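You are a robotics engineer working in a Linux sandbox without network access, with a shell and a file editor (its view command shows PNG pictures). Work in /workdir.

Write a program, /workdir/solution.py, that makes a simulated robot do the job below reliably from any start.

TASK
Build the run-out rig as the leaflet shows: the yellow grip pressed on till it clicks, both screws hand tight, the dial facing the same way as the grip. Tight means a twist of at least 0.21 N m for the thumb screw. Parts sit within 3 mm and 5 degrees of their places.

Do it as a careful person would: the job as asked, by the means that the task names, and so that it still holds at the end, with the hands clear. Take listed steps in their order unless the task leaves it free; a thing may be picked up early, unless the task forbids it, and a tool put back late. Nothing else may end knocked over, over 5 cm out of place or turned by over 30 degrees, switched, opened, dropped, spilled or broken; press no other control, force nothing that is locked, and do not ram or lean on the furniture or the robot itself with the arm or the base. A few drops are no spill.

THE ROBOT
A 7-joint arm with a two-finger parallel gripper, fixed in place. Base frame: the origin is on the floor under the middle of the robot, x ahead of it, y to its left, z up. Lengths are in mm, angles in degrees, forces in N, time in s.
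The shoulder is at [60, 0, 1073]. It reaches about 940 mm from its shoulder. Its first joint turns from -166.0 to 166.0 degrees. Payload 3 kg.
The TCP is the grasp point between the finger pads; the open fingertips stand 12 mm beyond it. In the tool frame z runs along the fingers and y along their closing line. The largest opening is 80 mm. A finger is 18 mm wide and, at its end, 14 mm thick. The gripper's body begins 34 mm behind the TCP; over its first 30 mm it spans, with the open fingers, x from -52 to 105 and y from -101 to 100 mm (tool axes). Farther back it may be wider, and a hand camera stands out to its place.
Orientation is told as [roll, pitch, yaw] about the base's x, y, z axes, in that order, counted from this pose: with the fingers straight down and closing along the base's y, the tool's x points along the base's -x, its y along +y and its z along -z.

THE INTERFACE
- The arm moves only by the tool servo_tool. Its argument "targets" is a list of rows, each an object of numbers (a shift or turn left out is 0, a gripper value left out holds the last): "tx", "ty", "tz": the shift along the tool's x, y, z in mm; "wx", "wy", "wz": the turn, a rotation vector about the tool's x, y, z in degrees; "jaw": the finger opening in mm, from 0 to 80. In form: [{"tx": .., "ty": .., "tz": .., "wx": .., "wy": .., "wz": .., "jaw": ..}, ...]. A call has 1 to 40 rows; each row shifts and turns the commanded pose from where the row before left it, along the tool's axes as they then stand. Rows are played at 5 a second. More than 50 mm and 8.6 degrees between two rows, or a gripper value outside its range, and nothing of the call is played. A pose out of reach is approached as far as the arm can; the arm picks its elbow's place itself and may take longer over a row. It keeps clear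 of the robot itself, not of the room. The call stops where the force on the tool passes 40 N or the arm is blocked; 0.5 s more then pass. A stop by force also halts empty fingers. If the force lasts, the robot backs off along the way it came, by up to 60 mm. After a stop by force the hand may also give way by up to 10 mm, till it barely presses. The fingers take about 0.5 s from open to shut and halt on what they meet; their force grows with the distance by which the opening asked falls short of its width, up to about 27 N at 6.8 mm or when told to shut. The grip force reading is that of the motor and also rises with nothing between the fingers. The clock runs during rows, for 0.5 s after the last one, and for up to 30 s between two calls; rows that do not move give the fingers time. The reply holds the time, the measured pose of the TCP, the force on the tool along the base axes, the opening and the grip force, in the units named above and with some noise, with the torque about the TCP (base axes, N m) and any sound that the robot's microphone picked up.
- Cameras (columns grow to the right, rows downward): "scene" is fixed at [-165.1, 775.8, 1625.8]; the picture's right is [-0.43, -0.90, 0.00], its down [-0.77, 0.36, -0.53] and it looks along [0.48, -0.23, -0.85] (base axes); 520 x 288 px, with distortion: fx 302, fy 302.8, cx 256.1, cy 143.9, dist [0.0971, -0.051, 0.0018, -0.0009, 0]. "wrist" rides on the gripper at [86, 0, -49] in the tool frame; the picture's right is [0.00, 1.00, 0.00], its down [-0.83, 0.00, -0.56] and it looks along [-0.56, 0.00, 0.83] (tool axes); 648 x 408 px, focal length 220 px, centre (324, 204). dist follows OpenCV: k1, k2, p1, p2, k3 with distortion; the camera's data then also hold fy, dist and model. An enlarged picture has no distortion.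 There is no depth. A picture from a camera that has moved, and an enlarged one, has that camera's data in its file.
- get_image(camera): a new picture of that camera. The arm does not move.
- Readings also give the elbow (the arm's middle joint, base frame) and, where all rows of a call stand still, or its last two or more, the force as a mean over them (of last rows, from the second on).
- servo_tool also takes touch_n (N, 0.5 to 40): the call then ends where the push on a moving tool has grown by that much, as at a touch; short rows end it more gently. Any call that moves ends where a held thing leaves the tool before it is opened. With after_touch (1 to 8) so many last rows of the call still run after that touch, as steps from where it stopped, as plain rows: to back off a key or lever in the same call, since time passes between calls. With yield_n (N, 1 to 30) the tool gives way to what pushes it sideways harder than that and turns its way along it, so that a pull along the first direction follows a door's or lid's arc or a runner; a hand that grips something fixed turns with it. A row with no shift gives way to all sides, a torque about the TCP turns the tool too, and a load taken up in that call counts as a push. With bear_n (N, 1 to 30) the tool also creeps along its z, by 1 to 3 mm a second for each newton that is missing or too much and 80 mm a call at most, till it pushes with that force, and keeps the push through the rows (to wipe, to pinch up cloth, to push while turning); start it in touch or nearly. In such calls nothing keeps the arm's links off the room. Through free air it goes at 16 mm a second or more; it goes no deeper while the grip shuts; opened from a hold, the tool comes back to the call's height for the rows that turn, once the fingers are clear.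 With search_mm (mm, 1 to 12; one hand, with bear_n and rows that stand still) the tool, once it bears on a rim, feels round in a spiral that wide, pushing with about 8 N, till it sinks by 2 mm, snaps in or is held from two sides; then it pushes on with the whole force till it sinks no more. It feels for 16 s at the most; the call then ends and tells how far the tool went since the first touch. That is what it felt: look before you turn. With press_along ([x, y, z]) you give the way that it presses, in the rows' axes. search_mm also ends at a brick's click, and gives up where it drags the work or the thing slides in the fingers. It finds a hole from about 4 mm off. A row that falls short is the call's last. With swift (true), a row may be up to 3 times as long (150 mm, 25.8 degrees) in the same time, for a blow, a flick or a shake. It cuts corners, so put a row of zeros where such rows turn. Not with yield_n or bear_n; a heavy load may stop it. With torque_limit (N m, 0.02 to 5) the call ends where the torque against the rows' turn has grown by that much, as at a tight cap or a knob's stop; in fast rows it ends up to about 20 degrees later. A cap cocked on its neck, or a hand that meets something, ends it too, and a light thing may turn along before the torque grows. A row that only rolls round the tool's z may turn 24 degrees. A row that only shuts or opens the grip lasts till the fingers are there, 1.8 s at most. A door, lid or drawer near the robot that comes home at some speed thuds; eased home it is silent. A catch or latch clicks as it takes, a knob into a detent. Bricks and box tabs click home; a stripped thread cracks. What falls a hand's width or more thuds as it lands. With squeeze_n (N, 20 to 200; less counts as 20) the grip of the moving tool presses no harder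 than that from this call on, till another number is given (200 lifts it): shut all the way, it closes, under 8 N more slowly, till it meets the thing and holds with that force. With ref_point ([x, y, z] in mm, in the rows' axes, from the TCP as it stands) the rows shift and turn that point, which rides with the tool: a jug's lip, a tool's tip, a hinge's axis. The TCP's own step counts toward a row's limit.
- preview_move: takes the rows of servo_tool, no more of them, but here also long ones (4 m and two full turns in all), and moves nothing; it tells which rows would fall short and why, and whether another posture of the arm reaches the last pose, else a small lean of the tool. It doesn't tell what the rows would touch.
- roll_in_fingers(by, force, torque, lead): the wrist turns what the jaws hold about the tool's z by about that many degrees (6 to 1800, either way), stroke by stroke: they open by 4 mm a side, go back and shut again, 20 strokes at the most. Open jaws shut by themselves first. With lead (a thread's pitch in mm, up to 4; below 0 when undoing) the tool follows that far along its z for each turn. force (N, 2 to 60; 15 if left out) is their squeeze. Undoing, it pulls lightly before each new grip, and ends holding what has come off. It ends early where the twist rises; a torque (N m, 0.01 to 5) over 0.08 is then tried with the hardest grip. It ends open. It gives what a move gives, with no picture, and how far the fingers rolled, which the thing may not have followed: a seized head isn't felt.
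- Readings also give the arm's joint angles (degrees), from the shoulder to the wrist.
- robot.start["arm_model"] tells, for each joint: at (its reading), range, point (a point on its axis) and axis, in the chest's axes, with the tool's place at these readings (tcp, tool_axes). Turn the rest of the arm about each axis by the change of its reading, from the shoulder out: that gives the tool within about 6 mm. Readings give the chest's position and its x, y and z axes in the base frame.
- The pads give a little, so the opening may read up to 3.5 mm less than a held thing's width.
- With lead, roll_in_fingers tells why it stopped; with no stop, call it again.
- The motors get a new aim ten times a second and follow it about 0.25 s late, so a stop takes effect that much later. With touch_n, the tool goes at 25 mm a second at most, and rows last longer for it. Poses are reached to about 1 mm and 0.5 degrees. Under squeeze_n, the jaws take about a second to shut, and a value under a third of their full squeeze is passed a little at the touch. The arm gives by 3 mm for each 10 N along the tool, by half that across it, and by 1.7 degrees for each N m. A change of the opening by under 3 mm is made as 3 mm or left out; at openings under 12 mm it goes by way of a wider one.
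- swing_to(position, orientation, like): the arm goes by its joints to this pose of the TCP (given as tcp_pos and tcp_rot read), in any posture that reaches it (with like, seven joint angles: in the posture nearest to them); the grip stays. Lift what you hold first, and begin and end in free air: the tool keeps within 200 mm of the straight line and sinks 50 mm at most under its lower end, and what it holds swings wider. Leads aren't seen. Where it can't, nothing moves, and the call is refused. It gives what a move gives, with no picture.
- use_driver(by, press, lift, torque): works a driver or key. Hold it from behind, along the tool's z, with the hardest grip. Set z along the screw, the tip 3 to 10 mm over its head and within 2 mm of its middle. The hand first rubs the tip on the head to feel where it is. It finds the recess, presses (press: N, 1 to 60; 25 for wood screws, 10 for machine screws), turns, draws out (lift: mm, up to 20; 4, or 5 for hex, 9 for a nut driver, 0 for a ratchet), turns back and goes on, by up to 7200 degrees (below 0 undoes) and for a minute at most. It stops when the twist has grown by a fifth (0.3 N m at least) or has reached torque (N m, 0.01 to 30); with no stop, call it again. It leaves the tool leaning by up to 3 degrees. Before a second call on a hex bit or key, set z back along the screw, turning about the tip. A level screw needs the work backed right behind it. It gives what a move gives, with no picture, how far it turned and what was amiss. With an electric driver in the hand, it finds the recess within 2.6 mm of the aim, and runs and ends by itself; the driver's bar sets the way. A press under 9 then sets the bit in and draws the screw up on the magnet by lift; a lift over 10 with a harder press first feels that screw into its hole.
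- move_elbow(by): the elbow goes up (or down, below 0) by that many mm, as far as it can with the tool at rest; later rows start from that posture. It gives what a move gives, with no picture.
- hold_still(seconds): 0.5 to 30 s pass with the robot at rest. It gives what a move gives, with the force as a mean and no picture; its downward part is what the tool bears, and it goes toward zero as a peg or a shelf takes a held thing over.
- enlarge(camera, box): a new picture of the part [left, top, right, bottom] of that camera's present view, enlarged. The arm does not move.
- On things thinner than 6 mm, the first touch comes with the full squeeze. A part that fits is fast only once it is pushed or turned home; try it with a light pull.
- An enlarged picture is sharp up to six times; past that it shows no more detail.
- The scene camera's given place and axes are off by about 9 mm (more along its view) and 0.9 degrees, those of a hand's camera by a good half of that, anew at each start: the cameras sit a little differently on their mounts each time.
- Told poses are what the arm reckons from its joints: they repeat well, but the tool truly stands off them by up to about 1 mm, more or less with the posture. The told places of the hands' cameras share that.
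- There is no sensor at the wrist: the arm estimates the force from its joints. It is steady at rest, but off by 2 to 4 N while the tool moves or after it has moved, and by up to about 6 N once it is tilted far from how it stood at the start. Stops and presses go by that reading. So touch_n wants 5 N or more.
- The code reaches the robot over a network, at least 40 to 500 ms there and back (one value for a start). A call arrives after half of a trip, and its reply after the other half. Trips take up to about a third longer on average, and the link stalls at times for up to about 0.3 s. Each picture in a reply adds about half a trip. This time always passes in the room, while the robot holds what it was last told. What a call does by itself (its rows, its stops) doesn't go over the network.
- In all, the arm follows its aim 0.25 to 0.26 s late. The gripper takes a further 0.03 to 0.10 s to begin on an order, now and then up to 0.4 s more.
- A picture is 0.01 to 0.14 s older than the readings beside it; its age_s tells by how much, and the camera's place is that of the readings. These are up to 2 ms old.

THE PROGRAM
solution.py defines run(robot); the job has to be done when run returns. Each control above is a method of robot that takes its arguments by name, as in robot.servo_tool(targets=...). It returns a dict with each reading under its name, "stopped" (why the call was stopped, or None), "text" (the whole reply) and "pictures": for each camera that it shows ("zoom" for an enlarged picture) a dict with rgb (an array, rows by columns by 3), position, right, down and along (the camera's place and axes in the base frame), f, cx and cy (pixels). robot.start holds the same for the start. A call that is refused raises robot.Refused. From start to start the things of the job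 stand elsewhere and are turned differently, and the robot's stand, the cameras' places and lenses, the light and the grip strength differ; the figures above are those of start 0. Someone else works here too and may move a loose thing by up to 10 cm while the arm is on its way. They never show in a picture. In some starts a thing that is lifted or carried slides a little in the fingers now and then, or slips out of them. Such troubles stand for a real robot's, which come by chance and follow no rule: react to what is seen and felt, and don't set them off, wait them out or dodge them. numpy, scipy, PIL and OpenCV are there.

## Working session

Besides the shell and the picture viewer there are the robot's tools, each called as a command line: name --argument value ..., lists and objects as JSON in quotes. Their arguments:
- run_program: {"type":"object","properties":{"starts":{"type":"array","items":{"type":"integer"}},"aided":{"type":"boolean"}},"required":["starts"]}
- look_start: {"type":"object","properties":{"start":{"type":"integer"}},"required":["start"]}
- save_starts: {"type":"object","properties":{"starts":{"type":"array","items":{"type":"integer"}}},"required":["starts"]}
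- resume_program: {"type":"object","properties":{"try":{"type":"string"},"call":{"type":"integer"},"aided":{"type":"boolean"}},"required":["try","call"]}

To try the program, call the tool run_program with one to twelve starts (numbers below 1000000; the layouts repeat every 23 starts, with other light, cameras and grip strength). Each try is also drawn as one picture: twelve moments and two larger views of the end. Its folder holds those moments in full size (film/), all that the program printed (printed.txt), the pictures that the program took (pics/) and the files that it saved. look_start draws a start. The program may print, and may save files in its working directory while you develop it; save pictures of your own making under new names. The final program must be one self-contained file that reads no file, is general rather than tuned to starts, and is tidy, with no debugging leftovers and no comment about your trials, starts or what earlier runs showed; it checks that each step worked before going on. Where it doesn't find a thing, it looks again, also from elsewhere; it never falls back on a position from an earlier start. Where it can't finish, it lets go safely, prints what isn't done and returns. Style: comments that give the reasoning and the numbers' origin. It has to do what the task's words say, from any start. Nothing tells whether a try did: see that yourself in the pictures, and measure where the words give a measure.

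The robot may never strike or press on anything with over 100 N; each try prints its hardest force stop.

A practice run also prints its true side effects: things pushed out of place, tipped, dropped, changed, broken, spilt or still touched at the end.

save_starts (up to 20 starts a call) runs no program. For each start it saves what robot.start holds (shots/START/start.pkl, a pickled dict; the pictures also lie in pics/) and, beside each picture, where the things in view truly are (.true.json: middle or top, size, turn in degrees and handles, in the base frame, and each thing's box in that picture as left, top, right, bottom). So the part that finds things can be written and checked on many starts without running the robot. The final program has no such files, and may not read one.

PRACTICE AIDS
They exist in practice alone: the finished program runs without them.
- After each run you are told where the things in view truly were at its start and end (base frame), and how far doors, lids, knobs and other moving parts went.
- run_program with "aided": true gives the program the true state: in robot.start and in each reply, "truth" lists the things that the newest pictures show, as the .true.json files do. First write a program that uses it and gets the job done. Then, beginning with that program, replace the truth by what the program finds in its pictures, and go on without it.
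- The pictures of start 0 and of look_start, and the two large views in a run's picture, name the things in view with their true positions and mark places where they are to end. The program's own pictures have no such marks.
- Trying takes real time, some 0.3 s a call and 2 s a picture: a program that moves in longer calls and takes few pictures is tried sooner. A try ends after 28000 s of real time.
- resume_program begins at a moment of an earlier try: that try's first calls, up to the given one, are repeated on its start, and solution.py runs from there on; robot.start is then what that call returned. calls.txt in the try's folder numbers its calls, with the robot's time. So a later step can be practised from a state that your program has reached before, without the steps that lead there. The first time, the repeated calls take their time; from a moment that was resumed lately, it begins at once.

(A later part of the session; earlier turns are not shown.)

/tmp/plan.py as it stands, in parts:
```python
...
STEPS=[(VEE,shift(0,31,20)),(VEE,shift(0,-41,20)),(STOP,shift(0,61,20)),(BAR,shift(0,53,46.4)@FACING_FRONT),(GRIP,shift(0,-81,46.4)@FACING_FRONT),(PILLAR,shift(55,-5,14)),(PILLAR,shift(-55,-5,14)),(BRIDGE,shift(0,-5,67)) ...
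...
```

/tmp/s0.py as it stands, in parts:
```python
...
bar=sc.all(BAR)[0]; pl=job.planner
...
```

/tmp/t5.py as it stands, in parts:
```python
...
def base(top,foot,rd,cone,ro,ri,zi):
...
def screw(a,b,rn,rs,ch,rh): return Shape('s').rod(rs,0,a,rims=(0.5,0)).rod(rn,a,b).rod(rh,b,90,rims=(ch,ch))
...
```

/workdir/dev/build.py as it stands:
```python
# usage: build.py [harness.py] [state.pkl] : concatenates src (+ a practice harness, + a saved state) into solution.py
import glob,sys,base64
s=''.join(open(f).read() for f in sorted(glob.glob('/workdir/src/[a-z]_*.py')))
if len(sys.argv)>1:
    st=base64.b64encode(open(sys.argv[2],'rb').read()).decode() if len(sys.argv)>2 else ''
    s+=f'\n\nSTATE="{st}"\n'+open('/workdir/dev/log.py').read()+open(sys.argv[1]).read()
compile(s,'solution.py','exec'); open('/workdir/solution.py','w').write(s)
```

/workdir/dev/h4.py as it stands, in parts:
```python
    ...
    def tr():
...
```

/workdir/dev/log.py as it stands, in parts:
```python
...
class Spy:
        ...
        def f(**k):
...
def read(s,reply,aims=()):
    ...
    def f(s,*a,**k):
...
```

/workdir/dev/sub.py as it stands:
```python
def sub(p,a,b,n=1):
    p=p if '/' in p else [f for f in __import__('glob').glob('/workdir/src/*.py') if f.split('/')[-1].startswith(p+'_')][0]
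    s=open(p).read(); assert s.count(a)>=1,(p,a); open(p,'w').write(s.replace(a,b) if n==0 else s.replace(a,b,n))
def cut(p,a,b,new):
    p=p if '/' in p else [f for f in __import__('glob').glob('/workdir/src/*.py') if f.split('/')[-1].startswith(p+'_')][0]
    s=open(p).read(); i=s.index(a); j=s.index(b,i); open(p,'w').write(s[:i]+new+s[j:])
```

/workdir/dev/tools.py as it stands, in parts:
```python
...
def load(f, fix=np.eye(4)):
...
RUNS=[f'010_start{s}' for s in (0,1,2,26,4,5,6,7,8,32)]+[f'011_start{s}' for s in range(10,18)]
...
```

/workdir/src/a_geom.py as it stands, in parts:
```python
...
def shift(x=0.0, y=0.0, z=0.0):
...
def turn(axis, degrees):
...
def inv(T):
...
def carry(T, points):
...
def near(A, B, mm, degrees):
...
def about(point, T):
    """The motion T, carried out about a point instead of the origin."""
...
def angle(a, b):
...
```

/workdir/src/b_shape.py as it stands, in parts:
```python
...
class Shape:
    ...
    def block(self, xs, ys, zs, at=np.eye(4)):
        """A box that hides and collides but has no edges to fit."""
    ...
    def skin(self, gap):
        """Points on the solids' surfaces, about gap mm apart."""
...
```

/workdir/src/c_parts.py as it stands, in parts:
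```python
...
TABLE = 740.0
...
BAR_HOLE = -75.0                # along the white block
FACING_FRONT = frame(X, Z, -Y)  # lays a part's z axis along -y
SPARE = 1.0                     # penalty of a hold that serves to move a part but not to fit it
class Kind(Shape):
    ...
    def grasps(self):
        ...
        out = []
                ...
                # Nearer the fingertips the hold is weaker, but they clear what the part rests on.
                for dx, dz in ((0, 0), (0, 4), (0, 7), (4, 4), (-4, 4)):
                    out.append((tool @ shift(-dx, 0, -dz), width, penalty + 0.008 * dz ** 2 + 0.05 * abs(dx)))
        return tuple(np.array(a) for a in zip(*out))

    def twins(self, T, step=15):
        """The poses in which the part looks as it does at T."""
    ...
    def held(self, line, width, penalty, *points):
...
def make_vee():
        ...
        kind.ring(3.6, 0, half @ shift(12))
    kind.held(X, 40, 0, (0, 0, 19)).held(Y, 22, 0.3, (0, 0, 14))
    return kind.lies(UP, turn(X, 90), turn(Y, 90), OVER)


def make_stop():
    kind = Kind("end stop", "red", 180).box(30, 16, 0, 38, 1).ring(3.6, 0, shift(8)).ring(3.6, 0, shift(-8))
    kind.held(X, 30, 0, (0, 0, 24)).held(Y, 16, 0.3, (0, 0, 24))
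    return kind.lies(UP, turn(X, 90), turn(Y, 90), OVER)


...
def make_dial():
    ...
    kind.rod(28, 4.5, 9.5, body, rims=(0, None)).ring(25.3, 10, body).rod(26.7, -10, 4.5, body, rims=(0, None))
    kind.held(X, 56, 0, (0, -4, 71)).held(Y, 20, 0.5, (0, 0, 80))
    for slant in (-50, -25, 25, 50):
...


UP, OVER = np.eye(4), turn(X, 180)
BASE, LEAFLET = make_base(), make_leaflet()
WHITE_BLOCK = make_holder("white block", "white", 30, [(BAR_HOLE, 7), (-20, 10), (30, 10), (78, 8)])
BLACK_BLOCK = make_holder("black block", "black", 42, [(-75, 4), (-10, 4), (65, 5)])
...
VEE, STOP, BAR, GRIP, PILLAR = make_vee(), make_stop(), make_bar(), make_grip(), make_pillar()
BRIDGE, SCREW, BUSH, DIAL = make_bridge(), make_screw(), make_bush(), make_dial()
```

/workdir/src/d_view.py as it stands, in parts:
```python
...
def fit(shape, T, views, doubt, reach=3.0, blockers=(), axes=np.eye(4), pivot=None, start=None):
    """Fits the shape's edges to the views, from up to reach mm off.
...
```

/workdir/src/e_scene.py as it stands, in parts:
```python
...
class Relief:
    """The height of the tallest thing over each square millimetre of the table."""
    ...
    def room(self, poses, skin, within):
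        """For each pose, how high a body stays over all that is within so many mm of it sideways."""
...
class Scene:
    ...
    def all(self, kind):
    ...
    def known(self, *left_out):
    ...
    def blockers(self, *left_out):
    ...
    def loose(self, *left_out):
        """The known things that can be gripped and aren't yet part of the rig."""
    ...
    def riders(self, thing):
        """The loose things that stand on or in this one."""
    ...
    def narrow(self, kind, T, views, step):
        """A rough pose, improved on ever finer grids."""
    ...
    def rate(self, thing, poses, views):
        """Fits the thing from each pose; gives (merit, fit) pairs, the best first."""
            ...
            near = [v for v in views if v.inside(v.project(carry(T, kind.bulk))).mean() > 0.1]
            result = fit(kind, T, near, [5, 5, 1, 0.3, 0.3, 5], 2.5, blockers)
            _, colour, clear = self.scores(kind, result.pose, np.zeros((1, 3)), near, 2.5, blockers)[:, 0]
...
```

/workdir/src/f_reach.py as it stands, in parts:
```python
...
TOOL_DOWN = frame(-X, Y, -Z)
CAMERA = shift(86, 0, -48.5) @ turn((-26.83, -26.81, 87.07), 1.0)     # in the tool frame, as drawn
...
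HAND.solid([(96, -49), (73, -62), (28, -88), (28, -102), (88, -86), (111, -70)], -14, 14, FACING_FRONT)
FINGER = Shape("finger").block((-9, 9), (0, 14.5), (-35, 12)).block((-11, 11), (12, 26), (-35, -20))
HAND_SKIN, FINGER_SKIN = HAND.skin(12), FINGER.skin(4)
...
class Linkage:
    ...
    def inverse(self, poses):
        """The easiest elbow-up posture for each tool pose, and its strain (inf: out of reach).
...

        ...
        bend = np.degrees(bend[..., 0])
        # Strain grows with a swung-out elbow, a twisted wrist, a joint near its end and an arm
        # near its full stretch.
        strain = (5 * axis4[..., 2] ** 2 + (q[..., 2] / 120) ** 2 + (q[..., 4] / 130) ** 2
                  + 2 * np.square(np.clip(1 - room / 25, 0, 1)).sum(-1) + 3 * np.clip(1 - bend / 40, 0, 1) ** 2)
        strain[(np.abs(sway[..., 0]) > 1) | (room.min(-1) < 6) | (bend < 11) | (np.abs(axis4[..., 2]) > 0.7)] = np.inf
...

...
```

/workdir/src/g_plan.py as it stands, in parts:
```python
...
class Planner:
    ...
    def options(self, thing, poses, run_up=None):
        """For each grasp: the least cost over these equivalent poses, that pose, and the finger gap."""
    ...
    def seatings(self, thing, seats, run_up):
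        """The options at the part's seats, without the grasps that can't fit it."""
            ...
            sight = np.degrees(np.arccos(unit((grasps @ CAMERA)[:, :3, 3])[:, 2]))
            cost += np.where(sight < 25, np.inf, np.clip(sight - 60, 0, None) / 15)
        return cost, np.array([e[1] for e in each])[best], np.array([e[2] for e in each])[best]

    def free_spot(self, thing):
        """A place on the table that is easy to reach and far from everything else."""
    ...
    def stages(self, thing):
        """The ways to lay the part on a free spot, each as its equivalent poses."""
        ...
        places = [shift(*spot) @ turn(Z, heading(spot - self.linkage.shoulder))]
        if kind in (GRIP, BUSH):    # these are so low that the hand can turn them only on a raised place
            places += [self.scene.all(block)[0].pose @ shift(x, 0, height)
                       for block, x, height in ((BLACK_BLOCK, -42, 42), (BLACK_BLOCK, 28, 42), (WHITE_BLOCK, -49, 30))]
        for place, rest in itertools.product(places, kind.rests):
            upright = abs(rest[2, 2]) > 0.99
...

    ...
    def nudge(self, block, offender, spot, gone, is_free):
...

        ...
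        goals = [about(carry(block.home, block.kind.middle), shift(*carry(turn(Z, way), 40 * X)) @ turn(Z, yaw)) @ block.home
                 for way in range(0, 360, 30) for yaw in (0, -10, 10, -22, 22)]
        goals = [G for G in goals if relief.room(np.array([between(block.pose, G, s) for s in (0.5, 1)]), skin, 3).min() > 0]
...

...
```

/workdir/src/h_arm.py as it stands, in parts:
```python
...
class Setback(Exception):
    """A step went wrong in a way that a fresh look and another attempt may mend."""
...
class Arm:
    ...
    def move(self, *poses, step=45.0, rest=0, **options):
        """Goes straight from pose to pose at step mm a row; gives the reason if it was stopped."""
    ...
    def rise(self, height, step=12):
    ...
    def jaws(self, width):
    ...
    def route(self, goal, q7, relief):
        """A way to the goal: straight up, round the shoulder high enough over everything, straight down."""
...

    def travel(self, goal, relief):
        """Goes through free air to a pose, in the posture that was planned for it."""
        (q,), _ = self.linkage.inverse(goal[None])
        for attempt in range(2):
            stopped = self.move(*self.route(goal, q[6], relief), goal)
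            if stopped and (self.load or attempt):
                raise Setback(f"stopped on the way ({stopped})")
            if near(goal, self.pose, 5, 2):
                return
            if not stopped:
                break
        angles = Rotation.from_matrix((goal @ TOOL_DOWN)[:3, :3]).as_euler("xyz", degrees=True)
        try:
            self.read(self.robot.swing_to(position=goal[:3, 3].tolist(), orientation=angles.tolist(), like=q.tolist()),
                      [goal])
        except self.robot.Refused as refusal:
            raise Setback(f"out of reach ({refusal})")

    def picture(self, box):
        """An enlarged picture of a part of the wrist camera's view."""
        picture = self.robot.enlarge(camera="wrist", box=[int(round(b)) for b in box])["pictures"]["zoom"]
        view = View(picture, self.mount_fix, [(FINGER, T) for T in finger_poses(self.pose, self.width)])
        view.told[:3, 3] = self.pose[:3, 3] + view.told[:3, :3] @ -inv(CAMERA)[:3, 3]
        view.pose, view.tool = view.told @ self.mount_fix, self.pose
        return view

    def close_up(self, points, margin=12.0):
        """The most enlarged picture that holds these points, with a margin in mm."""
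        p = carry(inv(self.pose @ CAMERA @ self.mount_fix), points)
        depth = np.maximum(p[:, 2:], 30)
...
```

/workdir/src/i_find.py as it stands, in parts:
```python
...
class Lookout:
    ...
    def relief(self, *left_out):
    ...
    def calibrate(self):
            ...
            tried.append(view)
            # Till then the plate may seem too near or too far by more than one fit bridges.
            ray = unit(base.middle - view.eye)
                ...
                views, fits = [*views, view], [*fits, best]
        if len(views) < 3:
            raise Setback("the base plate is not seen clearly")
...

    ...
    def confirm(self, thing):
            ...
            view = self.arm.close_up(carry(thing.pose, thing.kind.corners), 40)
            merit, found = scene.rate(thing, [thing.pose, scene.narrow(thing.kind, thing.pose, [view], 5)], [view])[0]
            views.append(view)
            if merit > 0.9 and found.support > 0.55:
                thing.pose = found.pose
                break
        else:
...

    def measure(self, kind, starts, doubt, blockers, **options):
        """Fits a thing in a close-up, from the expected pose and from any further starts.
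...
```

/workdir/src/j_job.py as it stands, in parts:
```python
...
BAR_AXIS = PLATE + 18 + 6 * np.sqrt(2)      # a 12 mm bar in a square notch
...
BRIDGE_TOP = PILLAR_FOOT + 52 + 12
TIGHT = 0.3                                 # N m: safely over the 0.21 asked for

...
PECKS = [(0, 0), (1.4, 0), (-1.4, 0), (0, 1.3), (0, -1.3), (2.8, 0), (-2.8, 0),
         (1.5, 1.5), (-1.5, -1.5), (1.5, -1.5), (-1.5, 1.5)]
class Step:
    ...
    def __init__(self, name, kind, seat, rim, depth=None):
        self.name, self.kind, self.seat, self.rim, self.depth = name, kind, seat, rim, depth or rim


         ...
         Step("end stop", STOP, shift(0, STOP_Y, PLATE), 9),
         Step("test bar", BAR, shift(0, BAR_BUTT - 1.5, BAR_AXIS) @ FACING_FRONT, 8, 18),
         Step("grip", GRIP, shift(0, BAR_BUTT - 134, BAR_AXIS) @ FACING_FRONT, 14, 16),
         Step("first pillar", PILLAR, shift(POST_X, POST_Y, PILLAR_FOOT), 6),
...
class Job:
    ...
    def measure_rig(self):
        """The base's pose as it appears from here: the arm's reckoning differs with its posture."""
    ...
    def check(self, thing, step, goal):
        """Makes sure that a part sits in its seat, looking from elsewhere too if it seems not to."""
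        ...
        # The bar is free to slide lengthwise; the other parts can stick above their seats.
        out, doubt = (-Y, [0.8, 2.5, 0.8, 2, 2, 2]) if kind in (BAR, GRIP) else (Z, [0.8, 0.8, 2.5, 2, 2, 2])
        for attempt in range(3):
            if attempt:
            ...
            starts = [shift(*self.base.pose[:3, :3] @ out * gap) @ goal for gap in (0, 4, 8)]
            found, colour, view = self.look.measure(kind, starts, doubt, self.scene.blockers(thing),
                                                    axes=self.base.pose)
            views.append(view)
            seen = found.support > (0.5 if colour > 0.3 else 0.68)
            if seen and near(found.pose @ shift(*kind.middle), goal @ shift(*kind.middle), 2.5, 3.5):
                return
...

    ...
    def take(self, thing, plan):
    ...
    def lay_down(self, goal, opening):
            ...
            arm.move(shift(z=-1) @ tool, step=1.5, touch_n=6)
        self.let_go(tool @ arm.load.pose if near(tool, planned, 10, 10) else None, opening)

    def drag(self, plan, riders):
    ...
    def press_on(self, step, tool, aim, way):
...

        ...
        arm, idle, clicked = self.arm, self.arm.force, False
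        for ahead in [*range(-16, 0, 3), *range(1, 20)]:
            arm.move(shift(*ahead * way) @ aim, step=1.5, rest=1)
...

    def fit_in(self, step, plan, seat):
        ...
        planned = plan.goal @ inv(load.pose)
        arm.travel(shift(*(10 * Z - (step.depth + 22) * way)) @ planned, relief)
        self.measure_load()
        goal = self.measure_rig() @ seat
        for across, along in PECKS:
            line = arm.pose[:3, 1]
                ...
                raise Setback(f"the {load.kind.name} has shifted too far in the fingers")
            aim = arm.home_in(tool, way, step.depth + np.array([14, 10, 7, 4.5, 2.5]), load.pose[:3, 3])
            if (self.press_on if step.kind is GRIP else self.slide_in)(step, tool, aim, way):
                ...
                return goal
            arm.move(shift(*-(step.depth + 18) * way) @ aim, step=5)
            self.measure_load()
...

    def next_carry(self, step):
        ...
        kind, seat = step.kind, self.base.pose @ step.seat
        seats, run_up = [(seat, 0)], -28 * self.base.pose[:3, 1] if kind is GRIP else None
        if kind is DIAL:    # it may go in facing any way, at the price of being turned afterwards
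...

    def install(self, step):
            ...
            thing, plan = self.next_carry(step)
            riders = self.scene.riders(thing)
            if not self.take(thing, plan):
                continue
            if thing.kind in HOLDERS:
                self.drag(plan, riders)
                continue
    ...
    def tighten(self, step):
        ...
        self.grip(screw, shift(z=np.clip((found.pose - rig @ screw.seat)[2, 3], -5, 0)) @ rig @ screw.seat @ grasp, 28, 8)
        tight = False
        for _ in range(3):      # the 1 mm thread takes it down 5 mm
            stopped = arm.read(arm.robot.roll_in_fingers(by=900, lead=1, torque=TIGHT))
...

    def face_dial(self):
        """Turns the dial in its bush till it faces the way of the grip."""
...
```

View /workdir/pics/m.png

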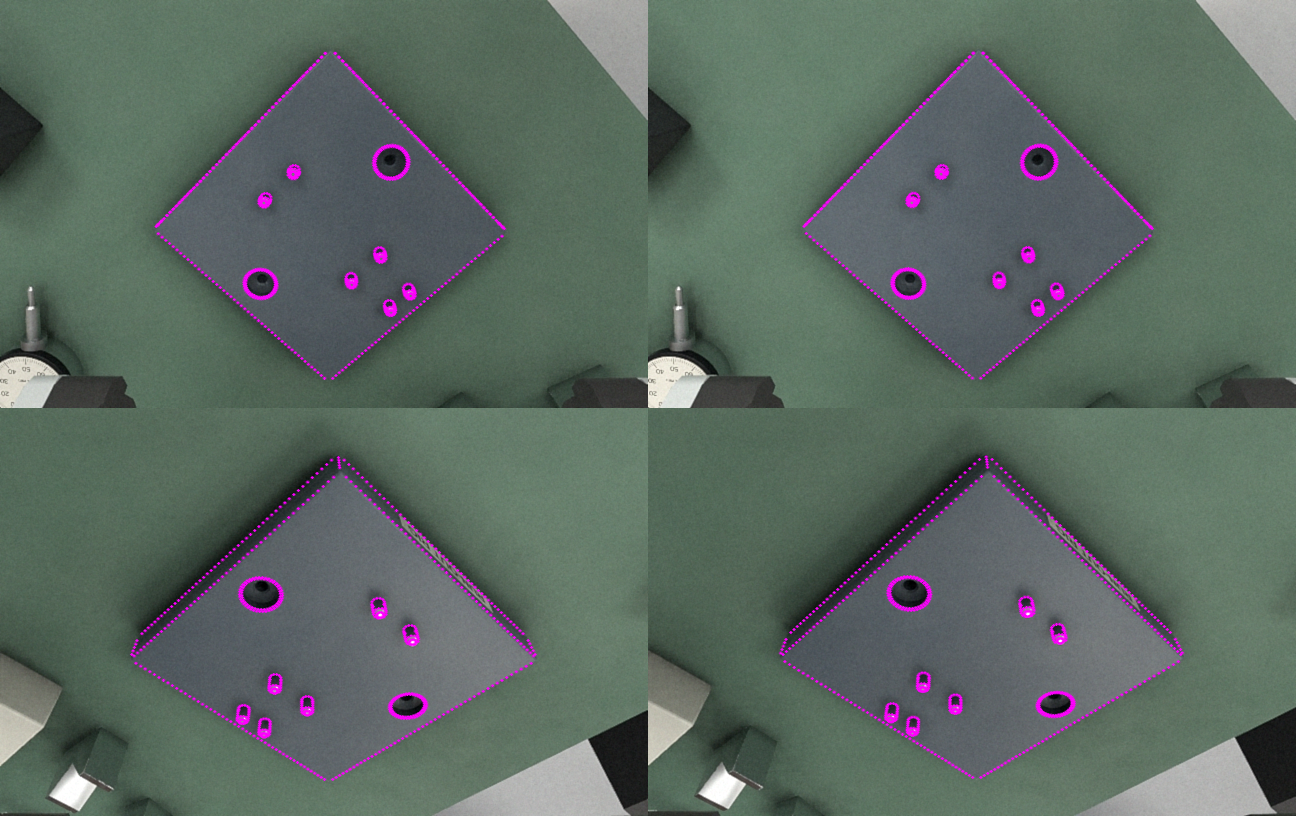

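```bash
cd /workdir; cat > /tmp/e.py <<'E'
exec(open('dev/sub.py').read())
cut('i','            # Till then the plate','        if len(views) < 3:','''            # Till then the plate may seem higher or lower than it is by more than one fit bridges.
            starts = [self.scene.narrow(BASE, shift(z=dz) @ base.pose, [view], 10) for dz in (0, -7, 7, -14, 14)]
            best = max((fit(BASE, T @ turn(Z, a), [view], [5, 5, 8, 0.6, 0.6, 2], 4)
                        for T in starts for a in range(0, 360, 90)), key=lambda f: f.support)
            if best.support > 0.65:
                views, fits = [*views, view], [*fits, best]
''')
sub('e','[5, 5, 1, 0.3, 0.3, 5], 2.5, blockers)','[5, 5, 0.5, 0.05, 0.05, 5], 2.5, blockers)')
sub('f','block((-9, 9), (0, 14.5), (-35, 12))','block((-9, 9), (0, 14.5), (-35, 10.5))')
sub('c','((0, 0), (0, 4), (0, 7), (4, 4), (-4, 4))','((0, 0), (0, 3.5), (0, 6), (4, 3.5), (-4, 3.5))')
sub('c','penalty + 0.008 * dz ** 2','penalty + 0.011 * dz ** 2')
sub('f','''        # Strain grows with a swung-out elbow, a twisted wrist, a joint near its end and an arm
        # near its full stretch.
        strain = (5 * axis4[..., 2] ** 2 + (q[..., 2] / 120) ** 2 + (q[..., 4] / 130) ** 2
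''','''        # Strain grows with a swung-out elbow, a twisted or straight wrist, a joint near its end
        # and an arm near its full stretch.
        strain = (5 * axis4[..., 2] ** 2 + (q[..., 2] / 120) ** 2 + (q[..., 4] / 130) ** 2
                  + 3 * np.clip(1 - q[..., 5] / 22, 0, 1.5) ** 2
''')
sub('g','''            cost += np.where(sight < 25, np.inf, np.clip(sight - 60, 0, None) / 15)
''','''            cost += np.where(sight < 25, np.inf, np.clip(sight - 60, 0, None) / 15)
        if kind is BAR:     # it shouldn't point straight at the camera
            cost += np.clip(30 - np.linalg.norm((grasps @ CAMERA)[:, :2, 3], axis=1), 0, None) / 10
''')
sub('g','''        if kind in (GRIP, BUSH):    # these''','''        if kind is BAR:     # slanting fingertips reach below it, so it is let go just over the table
            places = [shift(z=5) @ places[0]]
        if kind in (GRIP, BUSH):    # these''')
cut('h','    def travel(self','    def picture(self','''    def travel(self, goal, relief):
        """Goes through free air to a pose, in the posture that was planned for it."""
        (q,), _ = self.linkage.inverse(goal[None])
        for attempt in range(2):
            stopped = self.move(*self.route(goal, q[6], relief), goal)
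            if not stopped:
                break
            if self.load or attempt:
                raise Setback(f"stopped on the way ({stopped})")
        # The arm picks its elbow's place itself and may wind up till it falls short. A swing by
        # the joints undoes that, but needs headroom.
        headroom = np.clip(TABLE + 330 - goal[2, 3], 0, 130)
        if not near(goal, self.pose, 8, 3) or np.abs(self.joints - q).max() > (80 if headroom else 30):
            self.rise(headroom, step=30)
            self.swing(shift(z=headroom) @ goal)
            self.move(goal, step=30, touch_n=15)
        if not near(self.aim, self.pose, 2, 0.5):       # stops leave the commanded pose a little uncertain
            self.aim = self.pose

    def swing(self, goal):
        angles = Rotation.from_matrix((goal @ TOOL_DOWN)[:3, :3]).as_euler("xyz", degrees=True)
        like = self.linkage.inverse(goal[None])[0][0]
        try:
            reply = self.robot.swing_to(position=goal[:3, 3].tolist(), orientation=angles.tolist(), like=like.tolist())
        except self.robot.Refused as refusal:
            raise Setback(f"out of reach ({refusal})")
        self.read(reply, [goal])

''')
sub('j','TIGHT = 0.3                                 # N m: safely over the 0.21 asked for',
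'''SCREW_RUN = 5.0                             # from resting on its thread down to the bridge
# N m. Even a weak grip reaches the first twist; the second adds a margin as far as the fingers hold.
TIGHT, FIRM = 0.22, 0.33''')
sub('j','BAR_BUTT - 1.5, BAR_AXIS','BAR_BUTT - 3, BAR_AXIS')
sub('j','@ FACING_FRONT, 14, 16),','@ FACING_FRONT, 14, 18),')
sub('j','-28 * self.base','-30 * self.base')
sub('j','[*range(-16, 0, 3), *range(1, 20)]','[*range(-17, 0, 3), *range(0, 20)]')
sub('j','''        out, doubt = (-Y, [0.8, 2.5, 0.8, 2, 2, 2]) if kind in (BAR, GRIP) else (Z, [0.8, 0.8, 2.5, 2, 2, 2])
''','''        out, doubt, play = (-Y, [0.8, 2.5, 0.8], 4) if kind is BAR else (Z, [0.8, 0.8, 2.5], 2.5)
''')
sub('j','''self.look.measure(kind, starts, doubt, self.scene.blockers(thing),
''','''self.look.measure(kind, starts, doubt + [2, 2, 2], self.scene.blockers(thing),
''')
sub('j','goal @ shift(*kind.middle), 2.5, 3.5)','goal @ shift(*kind.middle), play, 3.5)')
sub('j','''        self.let_go(tool @ arm.load.pose if near(tool, planned, 10, 10) else None, opening)
''','''        pose = tool @ arm.load.pose
        pose[2, 3] -= self.look.relief().room(pose[None], arm.load.kind.corners, 0)[0]
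        self.let_go(pose if near(tool, planned, 10, 10) else None, opening)

    def draw_bar(self, block):
        """Draws the bar most of the way out of its block; puts it back and gives False if the block comes along.

        The light block can cant and lock on the bar. Leaning towards its middle makes that rare.
        """
        arm, start, hole = self.arm, self.arm.aim, (BAR_HOLE, 0, 30)
        arm.move(shift(*(20 * Z + 1.5 * block.pose[:3, 0])) @ start, step=3)
        found = self.look.measure(WHITE_BLOCK, [shift(z=h) @ block.pose for h in (0, 10, 20)], [2, 2, 3, 1, 2, 1],
                                  [(BAR, arm.pose @ arm.load.pose)], axes=block.pose)[0]
        if carry(found.pose - block.pose, hole)[2] < 7:
            return True
        arm.move(start, step=3, touch_n=10)
        self.let_go(block.pose @ shift(BAR_HOLE, 0, 4), 30)
        return False
''')
sub('j','''            riders = self.scene.riders(thing)
            if not self.take(thing, plan):
                continue
''','''            riders = self.scene.riders(thing)
            holders = [t for t in self.scene.loose() if t.kind is WHITE_BLOCK and thing in self.scene.riders(t)]
            if not self.take(thing, plan) or (thing.kind is BAR and holders and not self.draw_bar(*holders)):
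                continue
''')
sub('j','for across, along in PECKS:','for across, along in PECKS[:2 if step.kind is BAR else None]:      # a vee is hard to miss')
cut('j','        tight = False\n','    def face_dial','''        for _ in range(4):      # the thread's pitch is 1 mm
            stopped = arm.read(arm.robot.roll_in_fingers(by=900, lead=1, torque=TIGHT))
            if stopped:
                break
        tight = "torque asked" in str(stopped)
        if tight:
            arm.read(arm.robot.roll_in_fingers(by=40, lead=1, torque=FIRM))
        arm.jaws(44)
        arm.rise(65)
        if not tight:
            raise Setback(f"the {step.name} has not come tight ({stopped})")
        arm.jaws(80)
        screw.pose = self.base.pose @ screw.seat @ shift(z=-SCREW_RUN)
        self.check(screw, step, self.measure_rig() @ screw.seat @ shift(z=-SCREW_RUN))
        screw.seat = screw.seat @ shift(z=-SCREW_RUN)

''')
E
python3 /tmp/e.py; cat > dev/h0.py <<'E'
SKIP+=['tightening']
E
cat > dev/h5.py <<'E'
E
OMP_NUM_THREADS=1 python3 /tmp/s0.py | tail -3; (OMP_NUM_THREADS=1 python3 dev/plan.py 0 1 2 3 4 5 6 7 8 > /tmp/p1.txt 2>&1 &  OMP_NUM_THREADS=1 python3 dev/plan.py 9 10 11 12 13 14 15 16 17 > /tmp/p2.txt 2>&1; wait); cat /tmp/p1.txt /tmp/p2.txt
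```

```text
432 54 [-0.6  0.   0.8] [ 4.85  0.   57.53] 5.9 inf
572 54 [-0.6  0.  -0.8] [-4.85  0.   57.53] 5.9 inf
574 54 [-0.6  0.  -0.8] [-5.18  0.   52.82] 6.5 inf
0 22 bloc 18>18(1.2)|grip 45>45(5.9) 18>18(0.5)|SETTLE 10|scre 17>8(9.1) 46>36(1.7)|scre 8>8(5.4) 37>45(1.5)|bush 9>9(0.5)|dial 36>54(5.1)|turn 140 [True, True, True]
1 24 bloc 18>18(0.3)|stop 9>9(0.1)|bar 72>18(2.9)|pill 9>9(0.1)|scre 8>8(7.1) 9>8(5.4) 37>45(1.5)|scre 37>45(1.4)|dial 0>0(8.5) 36>54(4.1)|turn 40 [True, True, True]
2 22 bloc 0>0(3.3) 27>27(0.7)|bar 72>18(3.0)|grip 36>54(5.5) 1>0(0.1)|brid 9>9(0.7)|scre 8>8(7.1) 37>45(1.6)|scre 0>1(6.0) 37>45(1.4)|bush 9>9(0.8)|dial 36>54(5.5)|turn 40 [True, True, True]
26 20 bloc 18>18(0.8)|bloc 9>9(0.3)|stop 0>0(2.5)|bar 72>18(3.1)|grip 45>45(4.7)|SETTLE 10|pill 9>9(0.2)|brid 9>9(0.9)|scre 10>72(3.8)|scre 1>1(7.2) 37>45(1.4)|bush 9>9(0.5)|dial 0>0(5.8) 36>54(2.7)|turn 0 [True, True, True]
4 17 bloc 9>9(0.3)|stop 9>9(0.4)|bar 54>36(5.2)|grip 0>1(6.3) 53>36(2.9)|brid 9>9(0.3)|scre 37>45(1.3)|scre 10>72(3.8)|dial 18>72(5.5)|turn 140 [True, True, True]
5 13 bloc 9>9(0.1)|stop 18>18(0.6)|bar 54>36(4.6)|grip 27>63(3.1)|pill 9>9(0.1)|brid 9>9(0.5)|scre 37>45(4.1)|scre 10>72(4.4)|dial 27>63(4.6)|turn 80 [True, True, True]
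6 13 stop 9>9(0.1)|bar 72>18(4.5)|grip 18>72(3.5)|scre 9>8(9.7) 37>45(3.0)|scre 37>45(1.3)|dial 27>63(4.7)|turn 140 [True, True, True]
7 19 bar 72>18(4.4)|grip 27>63(4.4)|SETTLE 10|pill 18>18(0.3)|pill 9>9(0.1)|scre 9>8(8.2) 37>45(1.4)|scre 27>54(2.9)|dial 0>0(9.0) 36>54(4.0)|turn -160 [True, True, True]
8 29 stop 1>0(0.0)|bar 73>18(3.4)|grip black block1>1(0.2)[ 28.31 -28.35   0.31   0.01  -0.24 -22.  ] 45>44(5.1) 1>0(0.1)|pill 9>9(0.1)|pill 9>9(0.1)|scre 17>17(5.7) 37>45(1.4)|scre 19>63(3.3)|bush 9>9(0.5)|dial 0>0(7.1) 36>54(2.9)|turn -0 [True, True, True]
32 25 bar 72>18(3.4)|grip 45>45(5.3) 1>0(0.1)|pill 27>63(7.3) 9>9(0.1)|scre 1>1(4.9) 37>45(1.5)|scre 37>45(3.0)|bush 9>9(0.5)|dial 0>0(6.5) 36>54(3.1)|turn 0 [True, True, True]
Traceback (most recent call last):
  File "/workdir/dev/plan.py", line 15, in <module>
    try: th,tr=job.next_carry(step)
               ~~~~~~~~~~~~~~^^^^^^
  File "/workdir/src/j_job.py", line 263, in next_carry
    carry_away = self.planner.hindrance(part, seats, run_up)
  File "/workdir/src/g_plan.py", line 126, in hindrance
    if not is_free():
           ~~~~~~~^^
  File "/workdir/src/g_plan.py", line 120, in is_free
    return self.transfer(part, seats, run_up) is not None
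           ~~~~~~~~~~~~~^^^^^^^^^^^^^^^^^^^^^
  File "/workdir/src/g_plan.py", line 99, in transfer
    stages = [self.options(thing, poses) for poses in self.stages(thing)]
                                                      ~~~~~~~~~~~^^^^^^^
  File "/workdir/src/g_plan.py", line 75, in stages
    places += [self.scene.all(block)[0].pose @ shift(x, 0, height)
               ~~~~~~~~~~~~~~~~~~~~~~~~~~~~~~^~~~~~~~~~~~~~~~~~~~~
ValueError: matmul: Input operand 0 does not have enough dimensions (has 0, gufunc core with signature (n?,k),(k,m?)->(n?,m?) requires 1)
```

```bash
cd /workdir; cat > /tmp/e.py <<'E'
exec(open('dev/sub.py').read())
cut('g','            places += [self.scene.all(block)[0]','        for place, rest in','''            places += [block.pose @ shift(x, 0, height) for block in self.scene.known()
                       for holder, x, height in ((BLACK_BLOCK, -42, 42), (BLACK_BLOCK, 28, 42), (WHITE_BLOCK, -49, 30))
                       if block.kind is holder]
''')
sub('j','''        self.name, self.kind, self.seat, self.rim, self.depth = name, kind, seat, rim, depth or rim
''','''        self.name, self.kind, self.seat, self.rim = name, kind, seat, rim
        # The halts on the way in; they are closer for the grip, which needs their room on the table.
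        self.marks = (depth or rim) + np.array([14, 10, 7, 4.5, 2.5]) * (0.7 if kind is GRIP else 1)
''')
sub('j','shift(*(10 * Z - (step.depth + 22) * way))','shift(*(18 * Z - step.marks[0] * way))')
sub('j','step.depth + np.array([14, 10, 7, 4.5, 2.5]), load.pose','step.marks, load.pose')
sub('j','shift(*-(step.depth + 18) * way) @ aim','shift(*-step.marks[0] * way) @ aim')
sub('j','-30 * self.base.pose[:3, 1]','-step.marks[0] * self.base.pose[:3, 1]')
E
python3 /tmp/e.py; cat > dev/drops.py <<'E'
# can every kind be picked from every rest (after a drop) and brought to its seat?
exec(open('/workdir/dev/tools.py').read())
class R: start=pickle.load(open('/workdir/shots/0/start.pkl','rb')); Refused=Exception
def tilt(T): return round(angle(T[:3,2],-Z))
rng=np.random.default_rng(int(sys.argv[1]))
for a in sys.argv[1:]:
    run=RUNS[int(a)]; job=Job(R); sc=job.scene
    d=pickle.load(open(f'/workdir/dev/scenes/scene_{run}.pkl','rb')); sc.tones,sc.outline,fix=d[-3:]
    for t,(n,p) in zip(sc.things,d): t.pose=p
    B=sc.base.pose
    for step in STEPS:
        th=[t for t in sc.all(step.kind) if t.seat is None][0]; others=[t for t in sc.all(step.kind) if t.seat is None][1:]
        if not others:
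          for i,rest in enumerate(step.kind.rests):
            th.pose=shift(*job.planner.free_spot(th))@turn(Z,rng.uniform(0,360))@rest; o=f'{run[9:]} {step.name} rest{i}:'
            for k in range(6):
                try: t2,tr=job.next_carry(step)
                except Setback as e: o+=' NONE'; break
                o+=f' {"" if t2.kind is step.kind else t2.kind.name}{tilt(t2.pose@tr.grasp)}>{tilt(tr.goal@tr.grasp)}({tr.cost:.1f})'; t2.pose=tr.goal
                if t2.kind is BAR and not tr.final: t2.pose=shift(z=-5)@t2.pose
                if tr.final: break
            print(o,flush=True)
        th.pose=B@step.seat; th.seat=step.seat
E
(OMP_NUM_THREADS=1 python3 dev/drops.py 1 5 > /tmp/p1.txt 2>&1 &  OMP_NUM_THREADS=1 python3 dev/plan.py 8 10 11 12 13 14 15 16 17 > /tmp/p2.txt 2>&1; wait); cat /tmp/p1.txt /tmp/p2.txt
```

```text
1 front vee block rest0: 0>0(0.0)
1 front vee block rest1: NONE
1 front vee block rest2: pillar0>0(0.0) 54>36(7.7)
1 front vee block rest3: 36>54(14.7) 54>36(7.5)
1 end stop rest0: 0>0(0.0)
1 end stop rest1: NONE
1 end stop rest2: 54>36(7.3) 0>0(0.0)
1 end stop rest3: NONE
1 test bar rest0: 0>0(0.4)
1 grip rest0: 45>45(4.9) 0>0(0.0)
1 grip rest1: 27>63(6.3) 0>0(0.0)
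1 grip rest2: 0>0(0.0)
1 second pillar rest0: 0>0(0.0)
1 second pillar rest1: 27>63(2.9)
1 second pillar rest2: 72>18(9.9) 27>63(2.9)
1 bridge rest0: 0>0(0.2)
1 bridge rest1: NONE
1 second screw rest0: 46>36(2.0)
1 second screw rest1: NONE
1 bush rest0: 0>0(0.4)
1 bush rest1: 18>72(13.8) 45>45(5.3) 0>0(0.4)
1 bush rest2: 45>45(5.5) 0>0(0.4)
1 dial rest0: 45>45(4.3)
1 dial rest1: NONE
5 front vee block rest0: 0>0(0.1)
5 front vee block rest1: 27>63(3.7)
5 front vee block rest2: 54>36(5.0)
5 front vee block rest3: 54>36(12.5) 45>45(4.3)
5 end stop rest0: 9>9(0.1)
5 end stop rest1: 18>72(5.3)
5 end stop rest2: 54>36(8.3) 9>9(0.1)
5 end stop rest3: NONE
5 test bar rest0: 0>0(0.4)
5 grip rest0: 27>63(3.1)
5 grip rest1: 27>63(6.5) 0>0(0.1)
5 grip rest2: 0>0(0.0)
5 second pillar rest0: 0>0(0.0)
5 second pillar rest1: 18>72(2.6)
5 second pillar rest2: 72>18(9.4) 18>72(2.9)
5 bridge rest0: 0>0(0.1)
5 bridge rest1: NONE
5 second screw rest0: 19>63(2.3)
5 second screw rest1: NONE
5 bush rest0: 0>0(0.4)
5 bush rest1: 18>72(14.2) 45>45(5.3) 0>0(0.4)
5 bush rest2: 45>45(6.0) 0>0(0.4)
5 dial rest0: 36>54(4.5)
5 dial rest1: NONE
8 31 stop 1>0(0.0)|bar 73>18(3.4)|grip black block1>1(0.2)[ 28.31 -28.35   0.31   0.01  -0.24 -22.  ] 45>44(5.1) 1>0(0.1)|pill 9>9(0.1)|pill 9>9(0.1)|scre 17>17(5.7) 37>45(1.4)|scre 19>63(3.3)|bush 9>9(0.5)|dial 0>0(7.1) 36>54(2.9)|turn -0 [True, True, True]
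10 34 bar 72>18(4.8)|grip white block18>18(1.4)[-38.78   9.68  -0.03  -0.01  -0.13 -22.  ] 36>54(6.4) 9>9(0.2)|pill 18>18(0.3)|pill 27>27(0.7)|scre 27>54(3.3)|scre 37>45(1.6)|dial 0>0(9.7) 36>54(4.4)|turn 160 [True, True, True]
11 14 bloc 9>9(0.1)|stop 9>9(0.1)|bar 72>18(3.3)|grip 45>45(3.0)|pill 1>0(0.0)|scre 8>8(8.2) 37>45(1.4)|scre 37>45(1.3)|dial 45>45(5.9)|turn -0 [True, True, True]
12 24 bloc 1>0(0.0)|bloc test bar63>27(2.7) 27>27(2.6)|grip 45>45(5.2) 1>0(0.2)|scre 8>8(4.5) 1>1(4.3) 37>45(1.3)|scre 37>45(1.4)|dial 27>63(4.6)|turn 100 [True, True, True]
13 21 bloc 27>27(1.1)|bloc 9>9(0.1)|bar 72>18(4.8)|grip 27>63(5.2)|SETTLE 10|pill 9>9(0.1)|brid 18>18(0.7)|scre 28>54(2.0)|scre 46>36(1.3)|bush 9>9(0.5)|dial 0>0(7.9) 36>54(3.9)|turn -0 [True, True, True]
14 29 bloc 9>9(0.1)|bar black block1>1(0.2)[  8.98 -38.91   0.36   0.16   0.24  22.  ] 72>18(4.4)|grip 45>46(5.9) 1>0(0.5)|scre 0>1(4.6) 37>45(1.4)|scre 17>17(5.3) 37>45(1.4)|dial 0>0(7.1) 36>54(3.6)|turn -0 [True, True, True]
15 30 bloc 9>9(1.2)|bloc 9>9(0.1)|stop 18>18(0.3)|bar 72>18(3.0)|grip pillar0>0(0.0) 45>44(5.0) 1>0(0.1)|pill 18>18(0.3)|pill 9>9(0.1)|brid 9>9(2.4)|scre 8>8(4.8) 37>45(1.4)|scre 10>72(3.2)|dial 0>0(6.8) 45>45(3.4)|turn -0 [True, True, True]
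16 18 bar 64>27(4.7)|grip 45>45(2.0)|pill 1>0(0.0)|pill 27>27(0.7)|scre 9>72(4.2)|scre 37>45(1.7)|dial 36>54(5.7)|turn 0 [True, True, True]
17 20 stop 18>18(0.7)|bar 72>18(4.0)|grip 45>45(3.2)|SETTLE 10|pill 9>9(0.1)|scre 37>45(3.2)|scre 19>63(4.2)|dial 0>0(6.9) 36>54(3.7)|turn 0 [True, True, True]
```

```bash
cd /workdir; cat > /tmp/g8.py <<'E'
exec(open('/workdir/dev/tools.py').read())
class R: start=pickle.load(open('/workdir/shots/0/start.pkl','rb')); Refused=Exception
for a in 8,10:
    run=RUNS[a]; job=Job(R); sc=job.scene; pl=job.planner
    d=pickle.load(open(f'/workdir/dev/scenes/scene_{run}.pkl','rb')); sc.tones,sc.outline,fix=d[-3:]
    for t,(n,p) in zip(sc.things,d): t.pose=p
    B=sc.base.pose
    for step in STEPS[:4]:
        th=[t for t in sc.all(step.kind) if t.seat is None][0]; th.pose=B@step.seat; th.seat=step.seat
    th=sc.all(GRIP)[0]; st=pl.options(th,GRIP.twins(th.pose)); ru=-27.8*B[:3,1]
    print(a,[(t.kind.name,carry(inv(B),t.middle).round()) for t in sc.loose() if np.linalg.norm(t.middle-carry(B,(0,-100,0)))<170])
    g=pl.seatings(th,[(B@STEPS[4].seat,0)],ru); print(' start',st[0].min(),'goal',g[0].min(),'opt',pl.options(th,GRIP.twins(B@STEPS[4].seat),ru)[0].min())
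    seat=B@STEPS[4].seat
    print(' room',[Relief(sc.loose(th)).room(np.array([seat,shift(*ru)@seat]),GRIP.skin(4),w) for w in (0,3)])
    for poses in pl.stages(th):
        o=pl.options(th,poses); print('  ',poses[0][:3,3].round(),poses[0][:3,2].round(),round((st[0]+o[0]).min(),1),round((o[0]+g[0]).min(),1))
E
OMP_NUM_THREADS=1 python3 /tmp/g8.py
```

```text
8 [('black block', array([   4., -222.,   19.])), ('thumb screw', array([  81., -241.,    8.]))]
 start 0.0010291399423551265 goal inf opt 0.045343584490007346
 room [array([31.55, -8.08]), array([31.55, -8.68])]
   [175. 555. 740.] [0. 0. 1.] 0.0 inf
   [175. 555. 758.] [ 0. -0. -1.] inf inf
   [173. 546. 755.] [0. 1. 0.] inf inf
   [184. 553. 755.] [-1.  0.  0.] inf inf
   [177. 564. 755.] [-0. -1.  0.] inf inf
   [166. 557. 755.] [ 1. -0.  0.] inf inf
   [185. 721. 771.] [-0. -0.  1.] 0.0 inf
   [185. 721. 789.] [ 0.  0. -1.] inf inf
   [177. 724. 786.] [ 1. -0. -0.] inf inf
   [182. 712. 786.] [0. 1. 0.] inf inf
   [194. 717. 786.] [-1.  0.  0.] inf inf
   [189. 729. 786.] [-0. -1. -0.] 3.8 inf
   [538. 364. 781.] [-0. -0.  1.] 0.0 inf
   [538. 364. 799.] [ 0.  0. -1.] inf inf
   [531. 371. 797.] [ 1. -1. -0.] inf inf
   [531. 358. 796.] [1. 1. 0.] 1.7 inf
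   [544. 358. 797.] [-1.  1.  0.] 4.1 inf
   [544. 371. 797.] [-1. -1. -0.] 3.4 inf
   [587. 315. 781.] [-0. -0.  1.] 0.0 inf
   [587. 315. 799.] [ 0.  0. -1.] inf inf
   [581. 321. 797.] [ 1. -1. -0.] 3.0 inf
   [581. 308. 796.] [1. 1. 0.] inf inf
   [594. 308. 797.] [-1.  1.  0.] inf inf
   [593. 321. 797.] [-1. -1. -0.] 2.8 inf
10 [('white block', array([  42., -204.,   15.])), ('grip', array([ 108., -202.,    9.])), ('pillar', array([ -55., -221.,   28.]))]
 start 0.009842351992128918 goal inf opt 0.017688975544520442
 room [array([32.65,  2.  ]), array([32.65,  1.41])]
   [245. 560. 740.] [0. 0. 1.] 0.0 inf
   [245. 560. 758.] [ 0. -0. -1.] inf inf
   [242. 551. 755.] [0. 1. 0.] inf inf
   [254. 557. 755.] [-1.  0.  0.] inf inf
   [248. 569. 755.] [-0. -1.  0.] inf inf
   [236. 563. 755.] [ 1. -0.  0.] inf inf
   [333. 702. 772.] [-0. -0.  1.] 0.0 inf
   [333. 702. 790.] [ 0.  0. -1.] inf inf
   [327. 708. 787.] [ 1. -1.  0.] inf inf
   [326. 696. 787.] [1. 1. 0.] inf inf
   [339. 695. 787.] [-1.  1. -0.] inf inf
   [339. 708. 787.] [-1. -1. -0.] 2.9 inf
   [678. 364. 782.] [-0. -0.  1.] 0.0 inf
   [678. 364. 800.] [ 0.  0. -1.] inf inf
   [672. 370. 798.] [ 1. -1. -0.] inf inf
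   [672. 357. 798.] [1. 1. 0.] inf inf
   [685. 357. 798.] [-1.  1.  0.] 4.0 inf
   [685. 370. 798.] [-1. -1. -0.] 3.6 inf
   [728. 314. 782.] [-0. -0.  1.] 0.0 inf
   [728. 314. 800.] [ 0.  0. -1.] inf inf
   [722. 321. 797.] [ 1. -1. -0.] 4.5 inf
   [722. 308. 797.] [1. 1. 0.] inf inf
   [735. 308. 797.] [-1.  1.  0.] inf inf
   [734. 321. 797.] [-1. -1. -0.] 2.8 inf
```

```bash
cd /workdir; cat > /tmp/e.py <<'E'
exec(open('dev/sub.py').read())
sub('c','.held(Y, 22, 0.3, (0, 0, 14))','.held(Y, 22, 0.3, (0, 0, 14)).held(X, 40, SPARE, (0, 5, 26), (0, 5, 7))')
sub('c','''.held(Y, 16, 0.3, (0, 0, 24))
''','''.held(Y, 16, 0.3, (0, 0, 24))
    kind.held(X, 30, SPARE, (0, 3, 31), (0, 3, 7)).held(Y, 16, SPARE, (8, 0, 31), (8, 0, 7))
''')
sub('c','kind.held(X, 56, 0, (0, -4, 71)).held(','kind.held(X, 56, 0, (0, -4, 71)).held(X, 56, 0.6, (0, 1, 71)).held(')
sub('g','if kind in (GRIP, BUSH):    # these are so low','if kind in (GRIP, BUSH, STOP, VEE):     # these are so low')
sub('g','(0, -10, 10, -22, 22)','(0, -10, 10, -20, 20)')
sub('i','''            merit, found = scene.rate(thing, [thing.pose, scene.narrow(thing.kind, thing.pose, [view], 5)], [view])[0]
''','''            merit, found = scene.rate(thing, [thing.pose, scene.narrow(thing.kind, thing.pose, [view], 5)], [view])[0]
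            if thing.kind in (STOP, GRIP, PILLAR, BAR, VEE):      # from afar their two ends look much alike
                flipped = scene.rate(thing, [found.pose @ about(thing.kind.middle, OVER)], [view])[0]
                merit, found = flipped if flipped[0] > merit + 0.06 else (merit, found)
''')
E
python3 /tmp/e.py; (OMP_NUM_THREADS=1 python3 dev/drops.py 1 7 > /tmp/p1.txt 2>&1 &  OMP_NUM_THREADS=1 python3 dev/drops.py 5 10  > /tmp/p2.txt 2>&1; wait); cat /tmp/p1.txt /tmp/p2.txt | grep -v 'rest0\|pillar\|grip\|bush'; python3 dev/build.py dev/h0.py
```

```text
1 front vee block rest1: 45>45(5.6) 1>0(0.2)
1 front vee block rest2: 45>45(7.3) 1>0(0.0)
1 front vee block rest3: 45>45(11.5) 45>45(5.6) 1>0(0.2)
1 end stop rest1: 45>45(6.3) 1>0(0.2)
1 end stop rest2: 45>45(5.6) 1>0(0.0)
1 end stop rest3: 36>54(11.5) 45>45(5.6) 1>0(0.0)
1 bridge rest1: NONE
1 second screw rest1: NONE
1 dial rest1: 36>54(5.5)
7 front vee block rest1: 18>72(4.5)
7 front vee block rest2: 45>45(7.6)
7 front vee block rest3: 36>54(9.4) 27>63(3.1)
7 end stop rest1: 45>45(6.6) 1>0(0.1)
7 end stop rest2: 45>45(7.4) 1>0(0.0)
7 end stop rest3: 45>45(11.8) 45>45(5.8) 1>0(0.0)
7 bridge rest1: NONE
7 second screw rest1: NONE
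7 dial rest1: 45>45(4.8)
5 front vee block rest1: 27>63(4.8)
5 front vee block rest2: 54>36(4.8)
5 front vee block rest3: 36>54(8.1) 27>63(2.2)
5 end stop rest1: 36>54(6.6) 9>9(0.1)
5 end stop rest2: 36>54(6.0) 9>9(0.2)
5 end stop rest3: 36>54(11.1) 45>45(5.3) 9>9(0.2)
5 bridge rest1: NONE
5 second screw rest1: NONE
5 dial rest1: 36>54(3.9)
10 front vee block rest1: 36>54(6.6) 0>0(0.1)
10 front vee block rest2: 45>45(7.2)
10 front vee block rest3: 54>36(12.7) 63>27(5.5)
10 end stop rest1: 18>72(7.2) 0>0(0.1)
10 end stop rest2: 18>72(7.7) 0>0(0.1)
10 end stop rest3: 54>36(12.5) 54>36(6.1) 0>0(0.1)
10 bridge rest1: NONE
10 second screw rest1: NONE
10 dial rest1: 27>63(5.3)
```

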